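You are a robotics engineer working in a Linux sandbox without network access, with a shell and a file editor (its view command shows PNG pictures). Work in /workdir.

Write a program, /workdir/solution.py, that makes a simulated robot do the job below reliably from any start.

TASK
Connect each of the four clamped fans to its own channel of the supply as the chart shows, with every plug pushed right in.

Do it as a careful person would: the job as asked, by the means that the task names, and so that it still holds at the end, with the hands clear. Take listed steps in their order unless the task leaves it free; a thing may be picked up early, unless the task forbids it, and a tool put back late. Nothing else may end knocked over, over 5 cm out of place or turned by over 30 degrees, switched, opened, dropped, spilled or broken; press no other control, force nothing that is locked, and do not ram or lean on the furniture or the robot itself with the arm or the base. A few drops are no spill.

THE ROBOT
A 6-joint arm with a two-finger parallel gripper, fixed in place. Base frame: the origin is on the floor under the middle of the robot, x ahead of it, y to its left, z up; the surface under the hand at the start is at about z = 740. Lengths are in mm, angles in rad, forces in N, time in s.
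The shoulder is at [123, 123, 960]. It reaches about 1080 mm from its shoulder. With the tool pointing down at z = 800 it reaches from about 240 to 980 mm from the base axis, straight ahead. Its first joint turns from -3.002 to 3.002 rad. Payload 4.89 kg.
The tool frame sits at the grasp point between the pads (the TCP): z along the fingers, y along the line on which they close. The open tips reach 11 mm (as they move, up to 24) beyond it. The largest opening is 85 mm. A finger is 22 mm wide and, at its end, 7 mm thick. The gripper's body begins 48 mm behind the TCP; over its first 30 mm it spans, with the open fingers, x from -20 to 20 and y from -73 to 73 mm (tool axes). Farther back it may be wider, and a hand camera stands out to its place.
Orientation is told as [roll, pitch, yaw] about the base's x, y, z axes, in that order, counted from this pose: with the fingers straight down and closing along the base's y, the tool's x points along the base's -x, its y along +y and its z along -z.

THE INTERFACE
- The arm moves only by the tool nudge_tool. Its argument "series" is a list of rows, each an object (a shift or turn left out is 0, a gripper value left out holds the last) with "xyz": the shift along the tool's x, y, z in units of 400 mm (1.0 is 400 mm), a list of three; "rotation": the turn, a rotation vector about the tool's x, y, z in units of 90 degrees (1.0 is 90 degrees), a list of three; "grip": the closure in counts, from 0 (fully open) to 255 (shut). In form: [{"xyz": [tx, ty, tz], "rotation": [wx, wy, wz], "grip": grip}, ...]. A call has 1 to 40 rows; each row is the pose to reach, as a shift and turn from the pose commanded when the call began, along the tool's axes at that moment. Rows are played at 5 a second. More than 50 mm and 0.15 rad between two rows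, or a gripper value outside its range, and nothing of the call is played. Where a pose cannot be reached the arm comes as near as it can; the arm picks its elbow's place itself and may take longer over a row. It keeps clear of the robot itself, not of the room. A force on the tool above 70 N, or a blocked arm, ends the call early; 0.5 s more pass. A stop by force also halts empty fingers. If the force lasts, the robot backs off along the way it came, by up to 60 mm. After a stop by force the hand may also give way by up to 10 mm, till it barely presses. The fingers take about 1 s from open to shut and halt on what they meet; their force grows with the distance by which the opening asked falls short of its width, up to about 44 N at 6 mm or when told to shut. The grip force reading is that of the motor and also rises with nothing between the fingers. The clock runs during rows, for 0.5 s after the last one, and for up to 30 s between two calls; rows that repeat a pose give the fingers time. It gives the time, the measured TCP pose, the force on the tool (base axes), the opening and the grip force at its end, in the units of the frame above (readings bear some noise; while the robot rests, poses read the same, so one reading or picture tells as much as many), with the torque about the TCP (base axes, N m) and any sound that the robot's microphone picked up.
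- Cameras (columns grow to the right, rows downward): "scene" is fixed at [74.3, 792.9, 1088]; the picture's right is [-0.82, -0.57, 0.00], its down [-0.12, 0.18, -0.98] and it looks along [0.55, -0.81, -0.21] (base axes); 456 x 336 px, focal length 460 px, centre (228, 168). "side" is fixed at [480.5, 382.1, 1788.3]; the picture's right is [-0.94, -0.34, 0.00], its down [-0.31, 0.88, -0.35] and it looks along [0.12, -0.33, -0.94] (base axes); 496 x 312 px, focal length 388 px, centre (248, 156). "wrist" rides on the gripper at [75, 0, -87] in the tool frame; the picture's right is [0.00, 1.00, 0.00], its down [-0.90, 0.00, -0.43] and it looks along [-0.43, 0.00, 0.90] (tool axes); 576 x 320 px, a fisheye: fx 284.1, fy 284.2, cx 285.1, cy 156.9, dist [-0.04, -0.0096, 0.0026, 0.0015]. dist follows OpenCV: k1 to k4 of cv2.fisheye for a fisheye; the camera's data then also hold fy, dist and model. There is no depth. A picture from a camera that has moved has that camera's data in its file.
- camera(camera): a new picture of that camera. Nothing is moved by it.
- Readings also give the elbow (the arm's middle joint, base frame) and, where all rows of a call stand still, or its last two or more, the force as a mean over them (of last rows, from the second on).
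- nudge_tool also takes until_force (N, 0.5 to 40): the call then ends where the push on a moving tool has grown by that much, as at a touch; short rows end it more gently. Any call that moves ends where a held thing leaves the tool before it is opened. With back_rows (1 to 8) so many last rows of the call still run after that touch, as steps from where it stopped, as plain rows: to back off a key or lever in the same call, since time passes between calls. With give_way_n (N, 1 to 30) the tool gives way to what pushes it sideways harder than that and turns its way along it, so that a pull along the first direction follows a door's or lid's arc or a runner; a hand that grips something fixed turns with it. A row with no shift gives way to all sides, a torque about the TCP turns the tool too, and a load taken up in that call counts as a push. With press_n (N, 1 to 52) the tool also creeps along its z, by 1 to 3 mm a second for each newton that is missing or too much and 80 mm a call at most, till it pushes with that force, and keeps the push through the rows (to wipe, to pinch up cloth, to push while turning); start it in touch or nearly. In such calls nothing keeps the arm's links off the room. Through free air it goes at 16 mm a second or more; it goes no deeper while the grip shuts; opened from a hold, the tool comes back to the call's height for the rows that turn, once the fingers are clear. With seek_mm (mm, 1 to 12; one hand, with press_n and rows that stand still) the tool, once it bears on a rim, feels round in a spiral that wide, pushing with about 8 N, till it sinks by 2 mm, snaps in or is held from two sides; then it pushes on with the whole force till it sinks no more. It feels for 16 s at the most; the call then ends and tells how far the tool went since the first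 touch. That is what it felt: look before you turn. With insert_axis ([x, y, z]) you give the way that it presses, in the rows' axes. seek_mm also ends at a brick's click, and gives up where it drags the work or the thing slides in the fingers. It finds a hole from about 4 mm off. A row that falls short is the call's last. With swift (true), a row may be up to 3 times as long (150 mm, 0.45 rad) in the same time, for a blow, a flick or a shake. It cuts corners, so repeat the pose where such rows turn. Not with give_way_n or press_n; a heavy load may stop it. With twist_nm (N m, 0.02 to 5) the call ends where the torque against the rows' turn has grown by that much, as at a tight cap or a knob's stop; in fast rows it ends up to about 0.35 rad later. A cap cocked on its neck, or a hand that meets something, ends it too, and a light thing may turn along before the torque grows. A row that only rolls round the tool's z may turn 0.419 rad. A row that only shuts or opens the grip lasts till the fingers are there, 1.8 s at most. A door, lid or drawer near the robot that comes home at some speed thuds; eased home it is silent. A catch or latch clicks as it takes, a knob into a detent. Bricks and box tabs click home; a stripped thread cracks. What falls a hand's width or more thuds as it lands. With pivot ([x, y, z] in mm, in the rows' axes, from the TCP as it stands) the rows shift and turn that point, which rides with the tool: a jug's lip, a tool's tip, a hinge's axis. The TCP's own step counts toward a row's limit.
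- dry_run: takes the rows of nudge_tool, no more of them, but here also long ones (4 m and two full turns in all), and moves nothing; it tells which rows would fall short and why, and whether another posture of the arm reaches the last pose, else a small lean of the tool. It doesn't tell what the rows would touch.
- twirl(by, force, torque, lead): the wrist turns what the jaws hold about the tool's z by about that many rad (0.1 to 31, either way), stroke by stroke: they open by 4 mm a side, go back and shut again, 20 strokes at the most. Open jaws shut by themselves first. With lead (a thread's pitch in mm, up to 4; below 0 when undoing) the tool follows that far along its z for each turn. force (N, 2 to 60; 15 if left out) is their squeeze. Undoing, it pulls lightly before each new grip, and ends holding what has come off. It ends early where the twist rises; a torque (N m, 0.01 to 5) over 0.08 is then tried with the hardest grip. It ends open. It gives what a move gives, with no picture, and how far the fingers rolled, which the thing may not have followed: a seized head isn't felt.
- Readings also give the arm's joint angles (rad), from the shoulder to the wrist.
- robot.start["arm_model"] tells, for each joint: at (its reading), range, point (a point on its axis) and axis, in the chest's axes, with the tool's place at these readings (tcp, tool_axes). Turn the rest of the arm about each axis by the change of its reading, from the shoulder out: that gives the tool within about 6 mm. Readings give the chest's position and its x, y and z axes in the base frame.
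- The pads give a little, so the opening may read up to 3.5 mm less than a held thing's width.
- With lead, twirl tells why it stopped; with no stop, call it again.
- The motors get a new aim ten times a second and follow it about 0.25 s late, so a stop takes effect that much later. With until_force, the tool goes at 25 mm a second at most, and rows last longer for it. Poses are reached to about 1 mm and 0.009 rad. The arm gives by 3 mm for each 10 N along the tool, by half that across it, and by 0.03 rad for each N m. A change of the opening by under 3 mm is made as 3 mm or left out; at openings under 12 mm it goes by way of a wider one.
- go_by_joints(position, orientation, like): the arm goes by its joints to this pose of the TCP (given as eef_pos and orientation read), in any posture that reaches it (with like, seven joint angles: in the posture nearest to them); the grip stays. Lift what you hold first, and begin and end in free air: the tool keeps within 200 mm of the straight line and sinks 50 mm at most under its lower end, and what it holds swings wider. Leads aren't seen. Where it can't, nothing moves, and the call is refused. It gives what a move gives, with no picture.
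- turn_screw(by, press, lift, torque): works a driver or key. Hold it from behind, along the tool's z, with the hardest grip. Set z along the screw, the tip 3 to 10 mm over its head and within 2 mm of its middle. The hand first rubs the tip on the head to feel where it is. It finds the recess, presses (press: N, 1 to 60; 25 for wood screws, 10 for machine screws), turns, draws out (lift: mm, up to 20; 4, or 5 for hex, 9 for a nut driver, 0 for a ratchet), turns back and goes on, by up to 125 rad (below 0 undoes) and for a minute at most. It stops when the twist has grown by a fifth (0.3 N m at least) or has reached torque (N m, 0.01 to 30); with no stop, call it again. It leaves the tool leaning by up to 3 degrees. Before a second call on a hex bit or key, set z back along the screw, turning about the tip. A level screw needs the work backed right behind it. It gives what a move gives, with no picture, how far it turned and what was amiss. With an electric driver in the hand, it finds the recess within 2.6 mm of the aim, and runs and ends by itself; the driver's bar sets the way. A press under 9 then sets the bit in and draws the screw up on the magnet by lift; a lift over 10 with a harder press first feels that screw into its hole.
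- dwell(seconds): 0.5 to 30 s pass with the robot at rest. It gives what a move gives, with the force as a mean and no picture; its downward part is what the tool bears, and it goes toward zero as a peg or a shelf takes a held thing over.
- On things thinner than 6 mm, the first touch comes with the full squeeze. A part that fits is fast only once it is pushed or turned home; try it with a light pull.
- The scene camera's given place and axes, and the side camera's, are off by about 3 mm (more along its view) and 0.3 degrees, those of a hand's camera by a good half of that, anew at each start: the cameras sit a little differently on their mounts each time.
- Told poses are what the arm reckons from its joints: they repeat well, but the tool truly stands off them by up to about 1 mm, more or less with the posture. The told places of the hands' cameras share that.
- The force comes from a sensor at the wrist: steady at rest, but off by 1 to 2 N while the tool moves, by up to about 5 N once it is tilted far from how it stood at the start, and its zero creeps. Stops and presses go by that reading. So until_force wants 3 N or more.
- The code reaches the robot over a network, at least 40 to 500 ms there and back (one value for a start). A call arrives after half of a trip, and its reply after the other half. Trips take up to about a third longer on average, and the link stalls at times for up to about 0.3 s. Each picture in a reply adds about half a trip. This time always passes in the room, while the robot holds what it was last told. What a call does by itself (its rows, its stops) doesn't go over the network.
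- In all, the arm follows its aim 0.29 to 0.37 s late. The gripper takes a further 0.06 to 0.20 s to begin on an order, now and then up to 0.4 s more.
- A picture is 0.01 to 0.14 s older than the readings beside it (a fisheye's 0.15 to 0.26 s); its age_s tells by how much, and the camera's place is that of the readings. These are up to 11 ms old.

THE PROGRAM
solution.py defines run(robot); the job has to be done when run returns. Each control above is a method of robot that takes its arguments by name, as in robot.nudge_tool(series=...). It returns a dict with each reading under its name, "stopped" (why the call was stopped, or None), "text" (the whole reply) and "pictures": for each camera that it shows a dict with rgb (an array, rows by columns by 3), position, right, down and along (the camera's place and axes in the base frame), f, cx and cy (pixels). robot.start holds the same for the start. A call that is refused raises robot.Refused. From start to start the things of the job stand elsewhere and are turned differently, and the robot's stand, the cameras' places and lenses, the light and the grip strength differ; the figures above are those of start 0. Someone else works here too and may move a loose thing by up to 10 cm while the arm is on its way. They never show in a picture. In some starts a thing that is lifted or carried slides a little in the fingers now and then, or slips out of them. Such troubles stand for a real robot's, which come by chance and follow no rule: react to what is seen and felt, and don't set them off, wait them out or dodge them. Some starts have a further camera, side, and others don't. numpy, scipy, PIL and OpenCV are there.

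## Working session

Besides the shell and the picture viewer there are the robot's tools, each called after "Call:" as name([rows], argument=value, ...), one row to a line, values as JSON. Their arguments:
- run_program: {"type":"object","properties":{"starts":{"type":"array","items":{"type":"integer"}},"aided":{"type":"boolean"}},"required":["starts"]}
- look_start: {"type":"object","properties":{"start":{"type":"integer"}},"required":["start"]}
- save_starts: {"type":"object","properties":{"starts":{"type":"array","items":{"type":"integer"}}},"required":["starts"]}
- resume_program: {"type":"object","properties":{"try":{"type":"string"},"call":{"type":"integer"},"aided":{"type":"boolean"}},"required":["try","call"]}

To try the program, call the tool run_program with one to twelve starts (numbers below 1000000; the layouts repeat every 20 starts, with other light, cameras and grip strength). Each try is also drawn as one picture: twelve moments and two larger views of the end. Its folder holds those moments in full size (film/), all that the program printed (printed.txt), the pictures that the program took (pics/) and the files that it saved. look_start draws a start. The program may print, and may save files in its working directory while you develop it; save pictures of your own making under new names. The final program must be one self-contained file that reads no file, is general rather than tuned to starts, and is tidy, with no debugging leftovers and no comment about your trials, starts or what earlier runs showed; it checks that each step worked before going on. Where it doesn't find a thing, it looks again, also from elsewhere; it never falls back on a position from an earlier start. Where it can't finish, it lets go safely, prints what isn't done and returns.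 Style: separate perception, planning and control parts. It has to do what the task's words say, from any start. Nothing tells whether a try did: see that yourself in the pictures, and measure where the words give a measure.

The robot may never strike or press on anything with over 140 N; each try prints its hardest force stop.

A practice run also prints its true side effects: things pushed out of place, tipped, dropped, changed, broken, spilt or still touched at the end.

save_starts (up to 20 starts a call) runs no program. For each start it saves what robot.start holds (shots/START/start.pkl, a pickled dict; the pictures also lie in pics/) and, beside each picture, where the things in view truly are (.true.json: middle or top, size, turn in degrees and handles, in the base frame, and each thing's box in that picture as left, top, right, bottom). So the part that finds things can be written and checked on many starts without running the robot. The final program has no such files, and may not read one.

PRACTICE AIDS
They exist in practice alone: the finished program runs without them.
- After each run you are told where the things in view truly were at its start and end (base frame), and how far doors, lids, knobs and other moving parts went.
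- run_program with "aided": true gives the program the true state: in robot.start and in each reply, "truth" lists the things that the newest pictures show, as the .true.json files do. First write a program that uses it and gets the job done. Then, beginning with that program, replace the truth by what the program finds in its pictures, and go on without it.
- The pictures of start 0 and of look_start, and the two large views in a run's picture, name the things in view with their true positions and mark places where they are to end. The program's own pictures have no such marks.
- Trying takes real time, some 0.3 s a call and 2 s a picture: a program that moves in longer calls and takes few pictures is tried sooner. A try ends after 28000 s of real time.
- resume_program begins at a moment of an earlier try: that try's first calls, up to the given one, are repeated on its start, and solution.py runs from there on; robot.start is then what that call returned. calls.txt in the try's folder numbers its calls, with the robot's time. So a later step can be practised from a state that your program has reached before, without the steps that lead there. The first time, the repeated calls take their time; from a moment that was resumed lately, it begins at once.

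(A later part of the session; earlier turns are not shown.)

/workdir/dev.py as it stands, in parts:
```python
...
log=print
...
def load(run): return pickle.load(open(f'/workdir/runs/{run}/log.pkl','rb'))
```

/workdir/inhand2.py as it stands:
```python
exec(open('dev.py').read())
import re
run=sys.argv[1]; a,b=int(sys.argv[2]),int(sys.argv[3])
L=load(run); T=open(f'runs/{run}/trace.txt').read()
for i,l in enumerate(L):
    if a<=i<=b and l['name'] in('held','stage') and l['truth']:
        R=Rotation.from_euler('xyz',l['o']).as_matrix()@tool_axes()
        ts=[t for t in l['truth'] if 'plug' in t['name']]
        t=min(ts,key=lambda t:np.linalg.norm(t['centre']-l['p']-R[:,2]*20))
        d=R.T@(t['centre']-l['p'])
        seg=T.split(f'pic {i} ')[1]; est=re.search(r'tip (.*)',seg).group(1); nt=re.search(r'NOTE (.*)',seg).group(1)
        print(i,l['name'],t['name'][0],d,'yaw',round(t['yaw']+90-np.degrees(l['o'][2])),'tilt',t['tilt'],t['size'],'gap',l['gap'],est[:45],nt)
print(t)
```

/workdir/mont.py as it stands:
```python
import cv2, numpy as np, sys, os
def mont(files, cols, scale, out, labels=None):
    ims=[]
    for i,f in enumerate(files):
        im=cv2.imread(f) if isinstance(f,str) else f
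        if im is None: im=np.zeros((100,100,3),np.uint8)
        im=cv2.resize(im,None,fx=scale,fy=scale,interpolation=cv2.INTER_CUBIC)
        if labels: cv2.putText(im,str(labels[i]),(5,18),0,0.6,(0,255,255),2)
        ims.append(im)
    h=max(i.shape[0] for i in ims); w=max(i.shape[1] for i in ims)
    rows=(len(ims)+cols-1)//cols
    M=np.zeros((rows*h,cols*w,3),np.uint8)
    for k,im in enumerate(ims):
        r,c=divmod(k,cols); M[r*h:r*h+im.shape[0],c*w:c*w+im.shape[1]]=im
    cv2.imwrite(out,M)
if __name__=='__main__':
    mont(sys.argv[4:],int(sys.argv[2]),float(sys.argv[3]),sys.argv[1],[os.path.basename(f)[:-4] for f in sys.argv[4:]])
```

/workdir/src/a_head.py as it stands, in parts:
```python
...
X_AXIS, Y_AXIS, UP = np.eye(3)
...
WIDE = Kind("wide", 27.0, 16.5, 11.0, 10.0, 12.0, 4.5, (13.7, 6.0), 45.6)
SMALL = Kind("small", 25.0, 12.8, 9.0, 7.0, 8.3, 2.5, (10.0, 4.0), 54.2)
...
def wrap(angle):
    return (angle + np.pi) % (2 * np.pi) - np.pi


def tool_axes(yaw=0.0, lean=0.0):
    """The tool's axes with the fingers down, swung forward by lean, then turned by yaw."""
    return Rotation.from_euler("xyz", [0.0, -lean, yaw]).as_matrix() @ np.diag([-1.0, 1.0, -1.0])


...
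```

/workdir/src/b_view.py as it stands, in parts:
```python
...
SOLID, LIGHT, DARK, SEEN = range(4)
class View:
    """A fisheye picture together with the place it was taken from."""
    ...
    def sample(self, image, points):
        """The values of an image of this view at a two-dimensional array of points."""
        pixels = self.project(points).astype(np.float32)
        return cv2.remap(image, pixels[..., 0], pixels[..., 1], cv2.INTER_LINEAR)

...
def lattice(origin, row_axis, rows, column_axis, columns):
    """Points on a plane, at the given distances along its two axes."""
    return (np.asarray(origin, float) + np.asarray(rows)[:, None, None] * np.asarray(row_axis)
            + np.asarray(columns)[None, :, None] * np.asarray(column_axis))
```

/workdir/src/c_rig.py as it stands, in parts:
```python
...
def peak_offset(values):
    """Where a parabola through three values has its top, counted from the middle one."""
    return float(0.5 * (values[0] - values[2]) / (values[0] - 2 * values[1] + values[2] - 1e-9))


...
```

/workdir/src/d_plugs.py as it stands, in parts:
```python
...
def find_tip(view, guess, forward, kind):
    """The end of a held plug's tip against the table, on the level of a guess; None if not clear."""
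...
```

```bash
cd /workdir && cat dev.py crop.py; grep -n "NOTE" runs/020_start132/trace.txt | awk '{printf "%s ", $NF} END {print ""}'; python inhand2.py 020_start132 0 200 | cut -c1-220
```

```text
import pickle,time,glob,sys
log=print
def tag(t): pass
note=print
for f in sorted(glob.glob('/workdir/src/*.py')): exec(compile(open(f).read(),f,'exec'))
from mont import mont
np.set_printoptions(legacy="1.25",precision=2,suppress=True,linewidth=200)
def load(run): return pickle.load(open(f'/workdir/runs/{run}/log.pkl','rb'))
import pickle,sys,cv2
from mont import *
L=pickle.load(open(sys.argv[1]+'/log.pkl','rb'))
idx=[int(a) for a in sys.argv[3:]]
mont([np.clip(255*(L[i]['pic']['rgb'][140:320,235:335,::-1]/255.)**0.6,0,255).astype(np.uint8) for i in idx],5,3.8,sys.argv[2],[f"{i} {L[i]['name']}" for i in idx])
s-170 ok6.5 s-255 ok6.5 s170 ok6.8 w90 land-12,0R0:0.06 ok8.4 w54 ok8.2 w-54 land0,0R8:0.20 ok10.1 w18 land-36,24R55:0.66 MISS7.8 MISS5.8 MISS1.6 MISS6.1 MISS1.2 MISS-0.0 s255 MISS0.9 ok6.6 w18 MISS2.4 MISS2.5 MISS2.6 MISS-2.4 MISS4.5 MISS0.3 w18 ONTOP w18 HAUL w18 land0,8R0:0.04 MISS-4.8 MISS1.3 MISS0.2 MISS-0.7 MISS0.8 MISS-1.5 w18 land12,8R0:0.09 ONTOP w18 land40,0FR0:0.15 MISS3.4 MISS3.3 MISS3.3 MISS-1.7 MISS5.0 MISS0.0 w18 HAUL s255 land-0,8R0:0.04 ok7.1 w18 land-0,8R10:0.24 ONTOP w18 land0,8R13:0.24 ONTOP w18 land-0,8R0:0.06 ONTOP w18 HAUL 
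20 held s [-1.5  -0.16 20.2 ] yaw 0 tilt 90 [13.0, 9.0, 42.0] gap 12.7 [-22.25   0.9   20.7 ] False height 1.2000000 ok6.5
21 stage s [-1.74 -0.34 21.3 ] yaw 0 tilt 90 [13.0, 9.0, 42.0] gap 12.7 [-22.25   0.9   20.97] False ok6.5
28 held s [-1.47  0.29 20.  ] yaw 0 tilt 90 [13.0, 9.0, 42.0] gap 12.7 [-21.5   0.9  20.5] False height 1.0 ok6.5
29 stage s [-0.7 -0.2 20.3] yaw 0 tilt 90 [13.0, 9.0, 42.0] gap 12.7 [-21.5    0.9   20.77] False ok6.5
36 held s [-1.25 -0.62 20.2 ] yaw 0 tilt 90 [13.0, 9.0, 42.0] gap 13.3 [-22.    0.9  20.7] False height 1.2000000000 ok6.8
37 stage s [-1.6  -0.36 21.3 ] yaw 0 tilt 92 [13.0, 9.0, 42.0] gap 12.7 [-22.     0.9   21.25] False ok6.8
44 held w [-4.85 -0.19 19.79] yaw 0 tilt 90 [17.0, 11.0, 47.0] gap 16.8 [-27.75   0.9   20.3 ] False height 1.7999999 ok8.4
45 stage w [-5.36 -0.32 19.81] yaw 0 tilt 90 [17.0, 11.0, 47.0] gap 16.8 [-27.75   0.9   20.05] False ok8.4
52 held w [-3.37  0.1  18.81] yaw 0 tilt 90 [17.0, 11.0, 47.0] gap 16.8 [-24.75   0.9   19.3 ] False height 0.7999999 ok8.2
53 stage w [-2.72 -0.44 19.31] yaw 0 tilt 90 [17.0, 11.0, 47.0] gap 16.8 [-24.75   0.9   19.3 ] False ok8.2
60 held w [-2.45  0.3  19.5 ] yaw 0 tilt 91 [17.0, 11.0, 47.0] gap 17.2 [-26.    0.9  21. ] False height 2.5 ok10.1
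61 stage w [-2.36  0.24 19.6 ] yaw 0 tilt 91 [17.0, 11.0, 47.0] gap 16.8 [-26.     0.9   21.52] False ok10.1
68 held w [-3.87  0.72 21.69] yaw 0 tilt 87 [17.0, 11.0, 47.0] gap 17.2 [-27.5   0.9  24.2] False height 5.7000000000 MISS7.8
69 stage w [-3.1   0.38 21.  ] yaw 0 tilt 87 [17.0, 11.0, 47.0] gap 16.8 [-27.5    0.9   24.46] False MISS7.8
71 stage w [-3.26  0.07 21.01] yaw 0 tilt 85 [17.0, 11.0, 47.0] gap 16.8 [-27.5    0.9   25.27] False MISS5.8
73 stage w [-3.23  0.17 21.71] yaw 0 tilt 84 [17.0, 11.0, 47.0] gap 16.8 [-27.5    0.9   26.61] False MISS1.6
75 stage w [-3.51  0.4  21.41] yaw 0 tilt 84 [17.0, 11.0, 47.0] gap 16.8 [-27.5    0.9   26.61] False MISS6.1
77 stage w [-3.5   0.25 21.8 ] yaw 0 tilt 83 [17.0, 11.0, 47.0] gap 16.8 [-27.5    0.9   26.88] False MISS1.2
79 stage w [-3.49  0.24 21.82] yaw 0 tilt 84 [17.0, 11.0, 47.0] gap 16.8 [-26.25   0.9   25.53] False MISS-0.0
86 held s [-2.38 -0.01 20.1 ] yaw 0 tilt 90 [13.0, 9.0, 42.0] gap 12.7 [-23.5   0.9  20.6] False height 1.1000000000 MISS0.9
87 stage s [-2.24 -0.19 20.61] yaw 0 tilt 90 [13.0, 9.0, 42.0] gap 13.3 [-23.5    0.9   21.96] False MISS0.9
89 stage s [-2.36 -0.39 20.61] yaw 0 tilt 93 [13.0, 9.0, 42.0] gap 12.7 [-22.62   0.9   20.07] False ok6.6
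96 held w [-2.3   0.19 20.81] yaw 0 tilt 83 [17.0, 11.0, 47.0] gap 16.8 [-22.75   0.9   22.3 ] False height 3.7999999 MISS2.4
97 stage w [-2.3  -0.42 20.81] yaw 0 tilt 83 [17.0, 11.0, 47.0] gap 17.2 [-22.75   0.9   21.76] False MISS2.4
99 stage w [-2.46 -0.25 20.12] yaw 0 tilt 83 [17.0, 11.0, 47.0] gap 16.8 [-22.75   0.9   21.49] False MISS2.5
101 stage w [-2.66  0.08 19.62] yaw 0 tilt 84 [17.0, 11.0, 47.0] gap 16.8 [-22.75   0.9   20.68] False MISS2.6
103 stage w [-2.64 -0.06 19.69] yaw 0 tilt 83 [17.0, 11.0, 47.0] gap 16.8 [-22.75   0.9   21.22] False MISS-2.4
105 stage w [-2.4   0.2  20.71] yaw 0 tilt 84 [17.0, 11.0, 47.0] gap 16.8 [-25.12   0.9   23.92] False MISS4.5
107 stage w [-1.94  0.42 20.41] yaw 1 tilt 83 [17.0, 11.0, 47.0] gap 16.8 [-25.12   0.9   24.19] False MISS0.3
125 held w [ 2.72 -0.52 11.5 ] yaw 0 tilt 61 [17.0, 11.0, 47.0] gap 16.8 [-12.75   0.9   19.  ] False height 0.5 MISS-4.8
126 stage w [ 2.56 -0.53 11.89] yaw 0 tilt 61 [17.0, 11.0, 47.0] gap 16.8 [-12.75   0.9   19.  ] False MISS-4.8
128 stage w [ 3.05 -0.12 12.39] yaw 0 tilt 61 [17.0, 11.0, 47.0] gap 16.8 [-17.5    0.9   24.89] False MISS1.3
130 stage w [ 2.92 -0.03 12.19] yaw 0 tilt 63 [17.0, 11.0, 47.0] gap 16.8 [-16.24   0.9   21.98] False MISS0.2
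132 stage w [ 2.85 -0.44 12.99] yaw 0 tilt 63 [17.0, 11.0, 47.0] gap 16.8 [-16.08   0.9   22.27] False MISS-0.7
134 stage w [ 2.54  0.22 12.09] yaw 0 tilt 63 [17.0, 11.0, 47.0] gap 16.8 [-16.75   0.9   22.27] False MISS0.8
136 stage w [ 3.36 -0.22 12.78] yaw 0 tilt 63 [17.0, 11.0, 47.0] gap 16.8 [-15.98   0.9   21.1 ] False MISS-1.5
148 held w [ 3.71  0.01 18.09] yaw 0 tilt 85 [17.0, 11.0, 47.0] gap 17.2 [-17.5   0.9  19.6] False height 1.1000000000 MISS3.4
149 stage w [ 3.88  0.41 18.88] yaw 0 tilt 85 [17.0, 11.0, 47.0] gap 17.2 [-17.5    0.9   19.32] False MISS3.4
151 stage w [ 3.66  0.22 18.39] yaw 0 tilt 85 [17.0, 11.0, 47.0] gap 16.8 [-17.5   0.9  19.6] False MISS3.3
153 stage w [ 3.63 -0.54 19.  ] yaw 0 tilt 85 [17.0, 11.0, 47.0] gap 16.8 [-17.5   0.9  19.6] False MISS3.3
155 stage w [ 3.24  0.51 18.79] yaw 1 tilt 85 [17.0, 11.0, 47.0] gap 16.8 [-17.5    0.9   19.32] False MISS-1.7
157 stage w [ 3.6  -0.01 19.  ] yaw 0 tilt 84 [17.0, 11.0, 47.0] gap 16.8 [-19.17   0.9   21.84] False MISS5.0
159 stage w [ 3.4   0.06 18.8 ] yaw 0 tilt 84 [17.0, 11.0, 47.0] gap 16.8 [-19.17   0.9   21.56] False MISS0.0
172 held s [-0.29  0.02 22.5 ] yaw 180 tilt 89 [13.0, 9.0, 42.0] gap 12.7 [-22.    0.9  23. ] False height 3.5 ok7.1
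173 stage s [-0.45 -0.3  23.9 ] yaw 181 tilt 94 [13.0, 9.0, 42.0] gap 12.7 [-22.     0.9   23.28] False ok7.1
{'name': 'small plug', 'centre': [682.0, 206.0, 808.0], 'size': [13.0, 9.0, 42.0], 'yaw': 90.0, 'tilt': 94, 'foot_top_z': [802.0, 814.0]}
```

```bash
cd /workdir && python crop.py runs/020_start132 v/held.png 45 53 61 69 77 97 126 149 21 173
```

```text
(no output)
```

View /workdir/v/held.png

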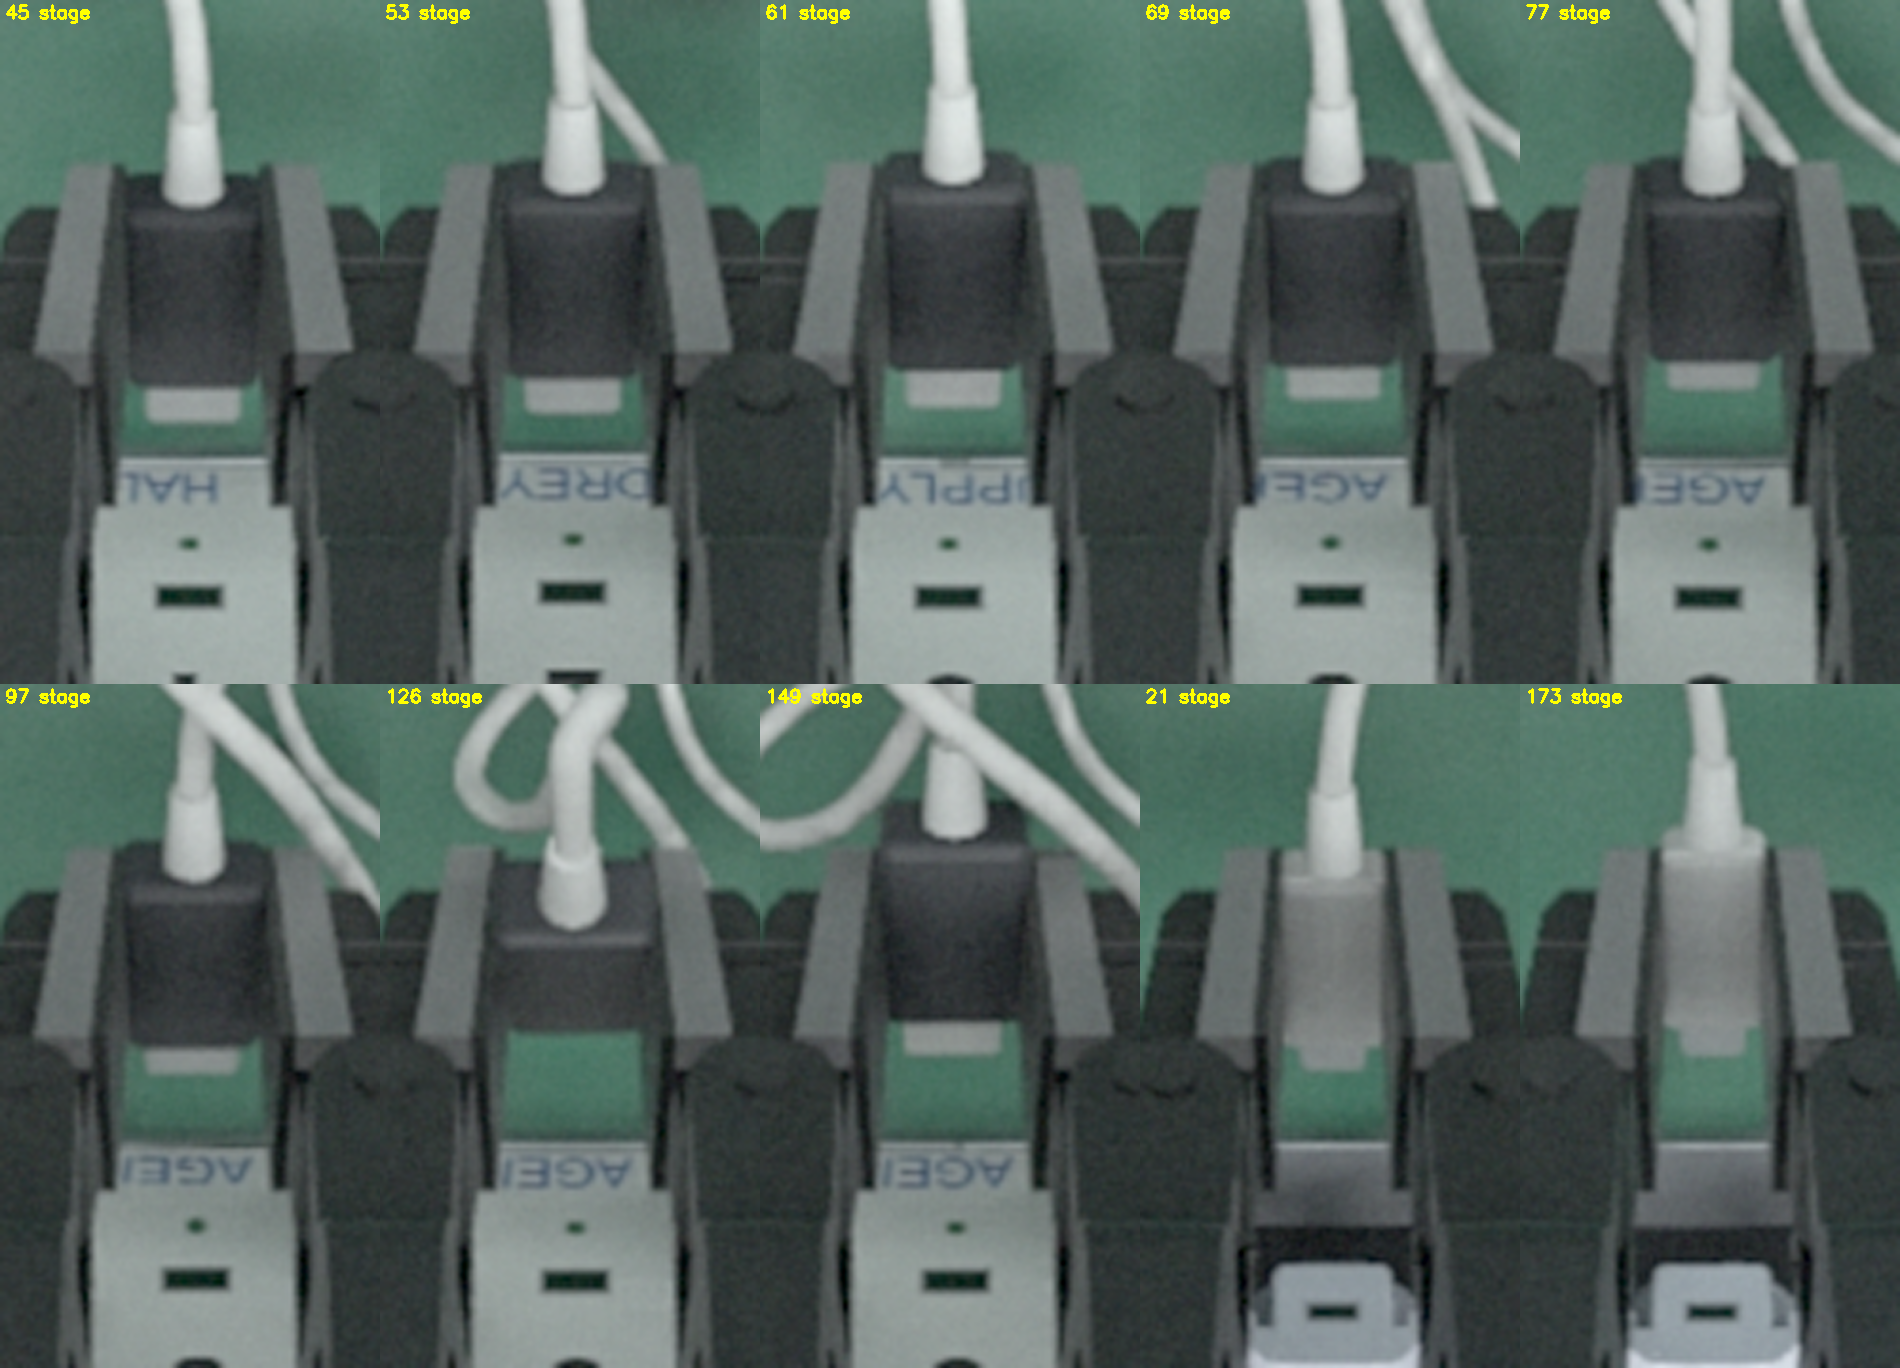

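```bash
cd /workdir && cat > t14.py <<'EOF'
exec(open('dev.py').read())
import re,os
rows=[]
for run in sorted(os.listdir('runs')):
    try: L=load(run); T=open(f'runs/{run}/trace.txt').read()
    except Exception: continue
    m=re.search(r'midline (\S+)',T); r=re.findall(r'rig \d+ \[(.*?)\]',T)
    if not m or not r: continue
    mid=float(m.group(1)); mount=np.array([float(x) for x in r[-1].split()])[3:]*[1,1,1,.001,.001,.001]
    for i,l in enumerate(L):
        if l['name'] in('held','stage') and l['truth']:
            R=Rotation.from_euler('xyz',l['o']).as_matrix()@tool_axes()
            ts=[t for t in l['truth'] if 'plug' in t['name']]
            if not ts: continue
            t=min(ts,key=lambda t:np.linalg.norm(t['centre']-l['p']-R[:,2]*20))
            d=R.T@(t['centre']-l['p'])
            if np.linalg.norm(d-[0,0,20])>12: continue
            seg=T.split(f'pic {i} ')[1]; e=re.search(r'tip \[(.*?)\]',seg)
            if not e: continue
            nt=re.search(r'NOTE (.*)',seg)
            pic=dict(l['pic']); 
            rows.append(dict(run=run,i=i,name=l['name'],kind=t['name'][0],d=d,tilt=t['tilt'],yaw=t['yaw']+90-np.degrees(l['o'][2]),R=R,p=l['p'],pic=pic,mount=mount,mid=mid,est=np.array([float(x) for x in e.group(1).split()]),note=nt.group(1) if nt else ''))
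pickle.dump(rows,open('held.pkl','wb'))
import collections
for k in 'ws': print(k,sorted(collections.Counter((r['tilt'],r['note'][:2]) for r in rows if r['kind']==k and r['name']=='stage').items()))
print(len(rows))
EOF
python t14.py
```

```text
w [((61, 'MI'), 2), ((63, 'MI'), 4), ((83, 'MI'), 5), ((84, 'MI'), 7), ((85, 'MI'), 5), ((87, 'MI'), 1), ((88, 'ok'), 6), ((89, 'ok'), 7), ((90, 'MI'), 1), ((90, 'ok'), 104), ((91, 'ok'), 8), ((92, 'ok'), 6), ((93, 'ok'), 4), ((94, 'ok'), 1)]
s [((85, 'ok'), 1), ((87, 'ok'), 2), ((88, 'ok'), 1), ((89, 'ok'), 3), ((90, 'MI'), 3), ((90, 'ok'), 120), ((91, 'ok'), 7), ((92, 'ok'), 3), ((93, 'ok'), 2), ((94, 'ok'), 1)]
584
```

```bash
cd /workdir && cat > t15.py <<'EOF'
exec(open('dev.py').read())
rows=pickle.load(open('held.pkl','rb'))
def edge(profile,along,run,before=0.85):
    for index in range(run,len(along)-run):
        if profile[index]<0.6 and profile[index:index+run].mean()<0.35:
            if profile[:index].mean()<before: return None
            a,b=profile[index-1],profile[index]
            return along[index]-(along[1]-along[0])*np.clip((0.6-b)/(a-b+1e-6),0,1)
out=collections.defaultdict(list)
for r in rows:
    if r['name']!='stage': continue
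    k=WIDE if r['kind']=='w' else SMALL
    v=View(r['pic'],r['mount']); R,p=r['R'],r['p']; fwd=-R[:,0]; left=np.cross(UP,fwd)
    th=np.radians(r['tilt']-90)*(1 if abs(wrap(np.radians(r['yaw'])))<1.5 else 1)
    L=k.length/2+k.tip_length
    c=r['d'].copy(); c[1]=r['mid']
    tipt=c+L*np.array([-np.cos(th),0,-np.sin(th)])
    g=p+R@tipt+k.tip_height/2*UP
    f=find_tip(v,g,fwd,k)
    if f is None: print('notip',r['run'],r['i'],r['tilt']); continue
    # rear bottom edge on the level plug through the tip
    rear=f-(k.length+k.tip_length)*fwd-(k.tip_height+k.height)/2*UP
    along=np.arange(-10,10,0.25); res=[]
    for s in(1,-1):
        cols=s*(k.width/2-np.array([2.0,2.4,2.8]))
        st=v.sample(v.layers,lattice(rear,-fwd,along,left,cols))[...,SOLID]
        res.append(edge(np.median(st,axis=1),along,6))
    e=[x for x in res if x is not None]
    boot=None
    if k is WIDE:
        b=f-(k.length+k.tip_length)*fwd+1.0*UP
        al=np.arange(-12,8,0.25); gr=np.median(v.sample(v.grey,lattice(b,-fwd,al,left,np.arange(-1,1.1,.5))),axis=1)
        gd=ndimage.gaussian_filter1d(gr,2,order=1); j=np.argmax(gd[1:-1])+1; boot=al[j]+.25*peak_offset(gd[j-1:j+2])
    out[k].append((r['tilt']-90,min(e) if e else np.nan,boot if boot is not None else np.nan,(f-g)@fwd,len(e)))
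for k,a in out.items():
    a=np.array(a); print(k,len(a),'rear missing',np.isnan(a[:,1]).sum(), 'tip err',a[:,3].mean(),a[:,3].std())
    for t in np.unique(a[:,0]):
        s=a[a[:,0]==t]; print('  ',t,len(s),'rear %.2f sd %.2f [%.2f %.2f]'%(np.nanmean(s[:,1]),np.nanstd(s[:,1]),np.nanmin(s[:,1]),np.nanmax(s[:,1])),'boot %.2f sd %.2f [%.2f %.2f]'%(np.mean(s[:,2]),np.std(s[:,2]),s[:,2].min(),s[:,2].max()))
EOF
python t15.py 2>&1 | grep -v Warn
```

```text
  s=a[a[:,0]==t]; print('  ',t,len(s),'rear %.2f sd %.2f [%.2f %.2f]'%(np.nanmean(s[:,1]),np.nanstd(s[:,1]),np.nanmin(s[:,1]),np.nanmax(s[:,1])),'boot %.2f sd %.2f [%.2f %.2f]'%(np.mean(s[:,2]),np.std(s[:,2]),s[:,2].min(),s[:,2].max()))
  var = nanvar(a, axis=axis, dtype=dtype, out=out, ddof=ddof,
  s=a[a[:,0]==t]; print('  ',t,len(s),'rear %.2f sd %.2f [%.2f %.2f]'%(np.nanmean(s[:,1]),np.nanstd(s[:,1]),np.nanmin(s[:,1]),np.nanmax(s[:,1])),'boot %.2f sd %.2f [%.2f %.2f]'%(np.mean(s[:,2]),np.std(s[:,2]),s[:,2].min(),s[:,2].max()))
notip 009_start1 114 92
small 143 rear missing 0 tip err 1.3933566433566502 0.691790970547744
   -5.0 1 rear -2.13 sd 0.00 [-2.13 -2.13] boot nan sd nan [nan nan]
   -3.0 2 rear -1.61 sd 0.15 [-1.77 -1.46] boot nan sd nan [nan nan]
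   -2.0 1 rear -0.95 sd 0.00 [-0.95 -0.95] boot nan sd nan [nan nan]
   -1.0 3 rear -0.64 sd 0.34 [-0.91 -0.16] boot nan sd nan [nan nan]
   0.0 123 rear -0.64 sd 0.42 [-1.41 2.00] boot nan sd nan [nan nan]
   1.0 7 rear -0.65 sd 0.39 [-1.14 0.12] boot nan sd nan [nan nan]
   2.0 3 rear -0.32 sd 0.10 [-0.46 -0.22] boot nan sd nan [nan nan]
   3.0 2 rear -0.14 sd 0.30 [-0.44 0.15] boot nan sd nan [nan nan]
   4.0 1 rear 0.65 sd 0.00 [0.65 0.65] boot nan sd nan [nan nan]
wide 160 rear missing 4 tip err -0.9250000000000054 0.7319707985978723
   -29.0 2 rear -4.57 sd 2.60 [-7.18 -1.97] boot -11.59 sd 0.00 [-11.59 -11.58]
   -27.0 4 rear nan sd nan [nan nan] boot 1.88 sd 6.42 [-9.20 6.49]
   -7.0 5 rear -5.73 sd 0.13 [-5.88 -5.57] boot -4.56 sd 0.17 [-4.85 -4.35]
   -6.0 7 rear -5.02 sd 0.61 [-5.67 -3.97] boot -4.04 sd 0.42 [-4.48 -3.18]
   -5.0 5 rear -4.28 sd 0.22 [-4.70 -4.09] boot -3.42 sd 0.11 [-3.55 -3.23]
   -3.0 1 rear -4.70 sd 0.00 [-4.70 -4.70] boot -2.86 sd 0.00 [-2.86 -2.86]
   -2.0 6 rear -3.84 sd 0.37 [-4.58 -3.44] boot -2.02 sd 0.19 [-2.42 -1.81]
   -1.0 7 rear -3.32 sd 0.57 [-4.18 -2.13] boot -1.50 sd 0.44 [-1.89 -0.54]
   0.0 105 rear -3.00 sd 0.48 [-4.25 -0.59] boot -1.08 sd 0.37 [-1.83 1.60]
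   1.0 8 rear -2.43 sd 1.45 [-3.37 1.29] boot -0.53 sd 1.33 [-1.50 2.93]
   2.0 5 rear -2.39 sd 0.71 [-3.72 -1.69] boot -0.22 sd 0.35 [-0.73 0.23]
   3.0 4 rear -2.08 sd 0.18 [-2.28 -1.80] boot 0.07 sd 0.08 [-0.01 0.19]
   4.0 1 rear -1.37 sd 0.00 [-1.37 -1.37] boot 0.69 sd 0.00 [0.69 0.69]
```

```bash
cd /workdir && cat >> t15.py <<'EOF'
EOF
sed -i 's/    out\[k\].append((r\[.tilt.\]-90,\(.*\)$/    if e and abs(min(e)-((-3.0+0.37*(r["tilt"]-90)) if k is WIDE else (-0.64+0.3*(r["tilt"]-90))))>0.9: print("OUT",r["run"],r["i"],k,r["tilt"],res,boot,(f-g)@fwd,r["note"],r["d"],r["est"])\n&/' t15.py && python t15.py 2>&1 | grep OUT | cut -c1-230
```

```text
OUT 011_start17 14 wide 92 [-3.7166936695575714, -3.1769862920045853] -0.7321477457880974 -1.9999999999999731 ok7.5 [-2.88  0.75 19.4 ] [-24.     0.2   18.04]
OUT 011_start17 38 wide 90 [-4.25, -3.9734850376844406] -1.4805850889533758 -1.750000000000036 ok8.6 [-2.66  0.52 18.81] [-24.75   0.2   19.1 ]
OUT 011_start17 70 wide 90 [-3.9358158111572266, -3.769422309473157] -1.8276774436235428 -2.2500000000000044 ok8.3 [-2.36  0.07 19.7 ] [-24.5    0.2   20.64]
OUT 012_start102 46 wide 90 [-3.4831170737743378, -3.9265174120664597] -1.4718739856034517 -1.9999999999999567 ok9.0 [-2.97  0.16 19.24] [-24.25  -0.2   18.88]
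OUT 012_start104 22 small 90 [0.5153716653585434, 0.7099474333226681] None 1.999999999999985 ok6.1 [-0.54 -0.06 20.2 ] [-21.75   0.6   20.  ]
OUT 012_start104 54 wide 90 [-2.0655303820967674, -2.0735567212104797] -0.6362515985965729 -0.25000000000004863 ok8.6 [-0.8   0.22 19.8 ] [-24.5    0.6   20.33]
OUT 012_start104 70 small 90 [0.4437706209719181, 0.4488595612347126] None 2.25 ok7.2 [ 0.44  0.34 20.6 ] [-21.75   0.6   21.21]
OUT 013_start107 69 wide 91 [5.0178200751543045, 1.2919405698776245] 2.929390422999859 2.750000000000054 ok12.4 [-2.84  0.65 19.89] [-28.     1.7   18.34]
OUT 014_start113 62 wide 90 [-0.49205784499645233, -0.5885727405548096] 1.595915511250496 1.499999999999951 MISS-1.4 [-1.6   0.44 19.31] [-23.75   0.1   16.26]
OUT 019_start124 14 small 90 [4.0, 0.6284512579441071] None 1.5000000000000413 ok6.8 [-1.36 -0.55 20.8 ] [-21.75   0.2   20.33]
OUT 019_start124 22 wide 90 [-1.5583615452051163, None] -0.43853016570210457 -1.7499999999999862 ok8.7 [-3.94 -0.57 20.01] [-24.75   0.2   18.86]
OUT 019_start124 48 wide 90 [-1.4731510877609253, -1.6024361550807953] -0.029397770762443542 -1.5000000000000522 ok9.1 [-4.05  0.25 19.51] [-25.5    0.2   19.08]
OUT 019_start124 64 small 90 [2.0, 7.139124281704426] None 0.0 ok6.6 [-0.92 -0.1  20.11] [-21.     0.2   20.65]
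OUT 020_start132 126 wide 61 [None, -7.179487898945808] -11.584869861602783 -1.5000000000000562 MISS-4.8 [ 2.56 -0.53 11.89] [-12.75   0.9   19.  ]
OUT 020_start132 128 wide 61 [None, -1.9697058349847794] -11.588212475180626 -1.000000000000015 MISS1.3 [ 3.05 -0.12 12.39] [-17.5    0.9   24.89]
OUT 020_start132 157 wide 84 [-3.970621734857559, -3.6917339861392975] -3.1806152015924454 -0.9999999999999901 MISS5.0 [ 3.6  -0.01 19.  ] [-19.17   0.9   21.84]
OUT 020_start132 159 wide 84 [-4.2101094126701355, 6.842785149812698] -3.7055517584085464 -1.2500000000000404 MISS0.0 [ 3.4   0.06 18.8 ] [-19.17   0.9   21.56]
OUT 021_start126 46 wide 89 [-1.9197281897068024, -2.127881735563278] -0.5404400564730167 -0.7499999999999747 ok10.6 [-2.5  -0.03 18.85] [-26.75  -0.6   21.06]
```

```bash
cd /workdir && cat > t16.py <<'EOF'
exec(open('dev.py').read())
rows=pickle.load(open('held.pkl','rb'))
out=[]
for r in rows:
    if r['kind']!='w': continue
    k=WIDE
    v=View(r['pic'],r['mount']); R,p=r['R'],r['p']; fwd=-R[:,0]; left=np.cross(UP,fwd)
    c=r['d'].copy(); c[1]=r['mid']
    mid=p+R@c+k.height/2*UP
    al=np.arange(-26,26,0.25); gr=np.median(v.sample(v.grey,lattice(mid,fwd,al,left,np.arange(-1,1.1,.5))),axis=1)
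    gd=ndimage.gaussian_filter1d(np.log(gr+10),2,order=1)
    j=np.argmin(gd[1:104])+1; a=al[j]+.25*peak_offset(gd[j-1:j+2])
    j0=j+40
    j=np.argmax(gd[j0:j0+110][:len(gd)-j0-1])+j0; b=al[j]+.25*peak_offset(gd[j-1:j+2])
    out.append((r['tilt']-90,b-a,a,b,r['name']=='held'))
    if abs(b-a-(28.2+0.35*(r['tilt']-90)))>0.9: print(r['run'],r['i'],r['name'],r['tilt'],b-a,a,b)
a=np.array(out)
for h in (0,1):
  for t in np.unique(a[:,0]):
    s=a[(a[:,0]==t)&(a[:,4]==h)]
    if len(s): print('  ',h,t,len(s),'len %.2f sd %.2f [%.2f %.2f]'%(np.mean(s[:,1]),np.std(s[:,1]),s[:,1].min(),s[:,1].max()),s[:,2].mean().round(2),s[:,3].mean().round(2))
EOF
python t16.py 2>&1 | tail -60
```

```text
015_start118 22 stage 90 27.265560464933515 -14.224128304049373 13.041432160884142
015_start118 45 held 90 27.188486432656646 -14.708408914506435 12.48007751815021
015_start118 46 stage 90 27.27461913973093 -13.970555651932955 13.304063487797976
015_start118 53 held 90 27.055339638143778 -14.604338176548481 12.451001461595297
015_start118 54 stage 90 27.055276507511735 -13.979989530518651 13.075286976993084
018_start121 46 stage 93 28.334873899817467 -15.357496358454227 12.97737754136324
018_start121 69 held 90 27.20678734779358 -15.331363491714 11.875423856079578
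019_start107 21 held 90 27.258323922753334 -14.96742831543088 12.290895607322454
019_start107 45 held 90 27.19071714952588 -14.671093694865704 12.519623454660177
019_start107 46 stage 90 27.143001325428486 -13.967112734913826 13.17588859051466
019_start107 53 held 91 27.642764165997505 -14.690987206995487 12.951776959002018
019_start107 54 stage 91 27.57402115687728 -14.77047598734498 12.803545169532299
019_start107 70 stage 90 27.244905434548855 -14.693769995123148 12.551135439425707
019_start124 30 stage 90 26.946468172129244 -15.940605472773314 11.00586269935593
019_start124 71 held 90 27.2649759837077 -16.014158686622977 11.250817297084723
019_start124 72 stage 90 27.27277371287346 -15.938925415277481 11.333848297595978
020_start132 61 stage 91 27.610961757600307 -15.521855138242245 12.089106619358063
020_start132 69 stage 87 26.136312697082758 -13.926070846617222 12.210241850465536
020_start132 101 stage 84 25.178946792148054 -13.986383060924709 11.192563731223345
020_start132 125 held 61 14.756709195673466 -7.91376531124115 6.842943884432316
020_start132 126 stage 61 32.78560325503349 -7.6783676892519 25.107235565781593
020_start132 128 stage 61 14.792429925175384 -7.0411609299480915 7.751268995227292
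020_start132 130 stage 63 15.723294204100966 -8.466161333024502 7.257132871076465
020_start132 132 stage 63 15.933730751276016 -8.539443768560886 7.39428698271513
020_start132 134 stage 63 15.845251426100731 -8.973379604518414 6.871871821582317
020_start132 136 stage 63 15.877837703563273 -7.261992857791483 8.61584484577179
023_start125 13 held 90 27.08377301506698 -14.756491733714938 12.327281281352043
023_start125 14 stage 90 27.255313803907484 -14.261925991624594 12.99338781228289
023_start125 21 held 90 27.094297859817743 -13.79615380987525 13.298144049942493
023_start125 22 stage 90 27.062543854117393 -14.648375652730465 12.414168201386929
023_start125 45 held 90 26.90029414044693 -13.64317861199379 13.257115528453141
023_start125 46 stage 90 26.885776948183775 -14.809270914644003 12.076506033539772
023_start125 53 held 89 26.679986484348774 -13.843015000224113 12.83697148412466
023_start125 54 stage 89 26.5633192344103 -14.309705302119255 12.253613932291046
023_start136 13 held 90 27.206044126302004 -15.146077513694763 12.05996661260724
023_start136 46 stage 90 27.272205278277397 -14.639858208596706 12.63234706968069
023_start136 61 held 88 26.58324408531189 -14.2098907828331 12.37335330247879
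023_start136 62 stage 88 26.364163126796484 -15.049047488719225 11.315115638077259
   0 -29.0 2 len 23.79 sd 9.00 [14.79 32.79] -7.36 16.43
   0 -27.0 4 len 15.85 sd 0.08 [15.72 15.93] -8.31 7.53
   0 -7.0 5 len 25.10 sd 0.11 [24.89 25.22] -13.61 11.49
   0 -6.0 7 len 25.39 sd 0.19 [25.18 25.77] -13.82 11.57
   0 -5.0 5 len 25.72 sd 0.08 [25.57 25.79] -13.77 11.95
   0 -3.0 1 len 26.14 sd 0.00 [26.14 26.14] -13.93 12.21
   0 -2.0 6 len 26.83 sd 0.21 [26.36 26.98] -13.88 12.94
   0 -1.0 7 len 27.15 sd 0.39 [26.56 27.82] -14.63 12.52
   0 0.0 105 len 27.51 sd 0.23 [26.89 27.99] -14.52 13.0
   0 1.0 8 len 27.70 sd 0.23 [27.35 28.22] -14.88 12.82
   0 2.0 6 len 28.10 sd 0.26 [27.67 28.47] -14.53 13.57
   0 3.0 4 len 28.53 sd 0.19 [28.33 28.79] -15.1 13.43
   0 4.0 1 len 28.37 sd 0.00 [28.37 28.37] -14.93 13.44
   1 -29.0 1 len 14.76 sd 0.00 [14.76 14.76] -7.91 6.84
   1 -7.0 1 len 24.90 sd 0.00 [24.90 24.90] -13.05 11.86
   1 -5.0 1 len 25.73 sd 0.00 [25.73 25.73] -14.03 11.7
   1 -3.0 1 len 26.41 sd 0.00 [26.41 26.41] -13.72 12.69
   1 -2.0 6 len 26.85 sd 0.15 [26.58 27.10] -13.97 12.88
   1 -1.0 8 len 27.12 sd 0.28 [26.68 27.63] -14.39 12.73
   1 0.0 119 len 27.45 sd 0.22 [26.90 28.03] -14.7 12.75
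   1 1.0 2 len 27.67 sd 0.03 [27.64 27.69] -14.88 12.79
   1 2.0 1 len 27.79 sd 0.00 [27.79 27.79] -15.04 12.75
```

```bash
cd /workdir && grep -n -B9 "ONTOP" runs/020_start132/trace.txt | cut -c1-170 | head -60; grep -n "hover" runs/020_start132/trace.txt | tail -12
```

```text
497-    take Plug(kind=wide, x=-99.5, y=104.5, yaw=0.10471975511965992, score=1.0838615894317627) to channel 3 turn -0.0 bump 0.0
498-    NOTE w18
499-[377] t=763.1 [687.3, 55.1, 857.8] [-0.007, -0.005, 0.098] F[0.2, 0.4, 0.5] gap 0.0  
500-[378] t=767.1 [688.0, 55.1, 785.8] [-0.007, -0.005, 0.098] F[0.2, 0.2, 0.8] gap 0.0  
501-[379] t=769.1 [686.7, 54.9, 777.1] [-0.007, -0.004, 0.098] F[-0.3, 0.7, 1.9] gap 0.0  
502-[380] t=771.0 [686.7, 55.0, 776.9] [-0.007, -0.004, 0.098] F[-0.2, 0.5, 1.7] gap 28.9  
503-[381] t=772.5 [686.8, 55.2, 775.1] [-0.009, -0.004, 0.098] F[1.5, 0.3, 2.5] gap 28.9  stopped in row 4: the force on the tool changed by as much as was aske
504-    stopped at [-102.49  104.55   11.1 ]
505-[382] t=773.7 [686.8, 55.2, 775.5] [-0.007, -0.004, 0.098] F[0.7, 0.3, 2.0] gap 28.9  
506:    NOTE ONTOP
--
638-    NOTE land12,8R0:0.09
639-[478] t=965.2 [706.2, -41.8, 857.9] [-0.004, 0.0, -0.358] F[0.7, 0.3, 0.4] gap 0.0  
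640-[479] t=969.1 [706.0, -42.1, 784.8] [-0.004, 0.0, -0.358] F[0.4, 0.1, 0.9] gap 0.0  
641-[480] t=970.9 [705.8, -42.5, 777.7] [-0.004, 0.0, -0.358] F[0.3, 0.1, 1.0] gap 0.0  
642-[481] t=972.6 [692.9, -45.2, 778.4] [-0.004, 0.0, -0.358] F[0.7, 0.5, 1.0] gap 0.0  
643-[482] t=974.4 [692.7, -45.0, 777.5] [-0.004, 0.0, -0.358] F[0.5, 0.2, 0.9] gap 28.9  
644-[483] t=976.1 [691.6, -45.7, 774.7] [-0.005, 0.0, -0.358] F[0.7, -0.1, 2.1] gap 28.9  stopped in row 5: the force on the tool changed by as much as was aske
645-    stopped at [-97.67   3.65  10.7 ]
646-[484] t=977.2 [691.7, -45.8, 775.2] [-0.004, 0.0, -0.358] F[0.8, 0.0, 1.2] gap 28.9  
647:    NOTE ONTOP
--
823-[614] t=1247.9 [569.6, 21.8, 784.5] [-0.005, -0.002, -0.003] F[1.1, 0.1, 0.6] gap 0.0  
824-[615] t=1249.5 [569.7, 20.3, 780.7] [-0.005, -0.002, -0.003] F[1.0, 0.1, 1.2] gap 0.0  stopped in row 5: the force on the tool changed by as much as was aske
825-    stopped at [-219.58   69.62   16.7 ]
826-[616] t=1250.7 [569.5, 20.5, 782.0] [-0.005, -0.004, -0.003] F[1.1, 0.1, 0.6] gap 0.0  
827-[617] t=1252.2 [569.2, 12.5, 781.9] [-0.005, -0.004, -0.003] F[1.0, 0.4, 0.4] gap 0.0  
828-[618] t=1254.0 [569.2, 12.5, 782.4] [-0.005, -0.002, -0.003] F[1.1, 0.0, 2.1] gap 28.9  
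829-[619] t=1255.1 [569.5, 12.4, 782.1] [-0.005, -0.002, -0.003] F[1.0, 0.0, 1.5] gap 28.9  stopped in row 2: the force on the tool changed by as much as was aske
830-    stopped at [-219.78   61.72   18.1 ]
831-[620] t=1256.2 [569.4, 12.4, 783.1] [-0.005, -0.004, -0.003] F[0.9, 0.1, 0.1] gap 28.9  
832:    NOTE ONTOP
--
850-[633] t=1278.8 [567.7, 3.7, 784.9] [-0.004, -0.003, 0.414] F[1.0, -0.3, 0.8] gap 0.0  
851-[634] t=1280.5 [566.9, 4.3, 780.9] [-0.005, -0.003, 0.414] F[1.0, 0.1, 1.1] gap 0.0  stopped in row 5: the force on the tool changed by as much as was aske
852-    stopped at [-222.38   53.62   16.9 ]
853-[635] t=1281.7 [566.8, 4.2, 782.0] [-0.005, -0.003, 0.414] F[1.3, 0.1, 0.4] gap 0.0  
854-[636] t=1283.0 [569.5, -2.6, 782.1] [-0.004, -0.003, 0.414] F[0.6, 0.5, 0.4] gap 0.0  
855-[637] t=1285.0 [569.5, -2.6, 782.1] [-0.005, -0.003, 0.414] F[0.7, 0.5, 0.6] gap 28.9  
856-[638] t=1286.3 [569.8, -2.9, 780.4] [-0.005, -0.003, 0.414] F[0.5, 0.3, 0.8] gap 28.9  stopped in row 3: the force on the tool changed by as much as was aske
857-    stopped at [-219.48   46.42   16.4 ]
858-[639] t=1287.4 [569.7, -2.8, 781.6] [-0.004, -0.003, 0.414] F[0.7, 0.4, 0.0] gap 28.9  
859:    NOTE ONTOP
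--
877-[652] t=1310.8 [569.8, -10.2, 784.7] [-0.009, -0.003, 0.695] F[1.0, -0.2, 1.0] gap 0.0  
878-[653] t=1312.3 [570.0, -10.3, 780.9] [-0.009, -0.003, 0.695] F[1.0, 0.1, 0.8] gap 0.0  stopped in row 5: the force on the tool changed by as much as was aske
879-    stopped at [-219.28   39.02   16.9 ]
880-[654] t=1313.5 [569.9, -10.2, 781.7] [-0.009, -0.003, 0.695] F[0.7, 0.0, 0.8] gap 0.0  
881-[655] t=1314.9 [574.4, -16.5, 781.8] [-0.009, -0.003, 0.695] F[1.0, 0.4, 0.3] gap 0.0  
882-[656] t=1316.6 [574.4, -16.5, 781.9] [-0.009, -0.003, 0.695] F[0.9, 0.4, 0.5] gap 28.9  
883-[657] t=1317.8 [575.0, -16.5, 780.5] [-0.009, -0.003, 0.695] F[0.7, 0.2, 1.5] gap 28.9  stopped in row 3: the force on the tool changed by as much as was aske
884-    stopped at [-214.28   32.82   16.5 ]
885-[658] t=1318.9 [574.6, -16.7, 781.4] [-0.009, -0.003, 0.695] F[0.8, 0.0, 0.5] gap 28.9  
886:    NOTE ONTOP
406:[310] pic 95 hover
496:[376] pic 113 hover
519:[393] pic 118 hover
545:[411] pic 124 hover
635:[477] pic 142 hover
660:[495] pic 147 hover
750:[561] pic 165 hover
781:[584] pic 171 hover
818:[612] pic 179 hover
845:[631] pic 184 hover
872:[650] pic 189 hover
899:[669] pic 194 hover
```

```bash
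cd /workdir && python showlog.py runs/020_start132 v/a.png 3 1.1 113 118 142 147 179 184 189 194 192; cat showlog.py
```

```text
import pickle,sys,cv2
from mont import *
L=pickle.load(open(sys.argv[1]+'/log.pkl','rb'))
idx=[int(a) for a in sys.argv[5:]] or range(len(L))
mont([L[i]['pic']['rgb'][...,::-1].copy() for i in idx],int(sys.argv[3]),float(sys.argv[4]),sys.argv[2],[f"{i} {L[i]['name']}" for i in idx])
```

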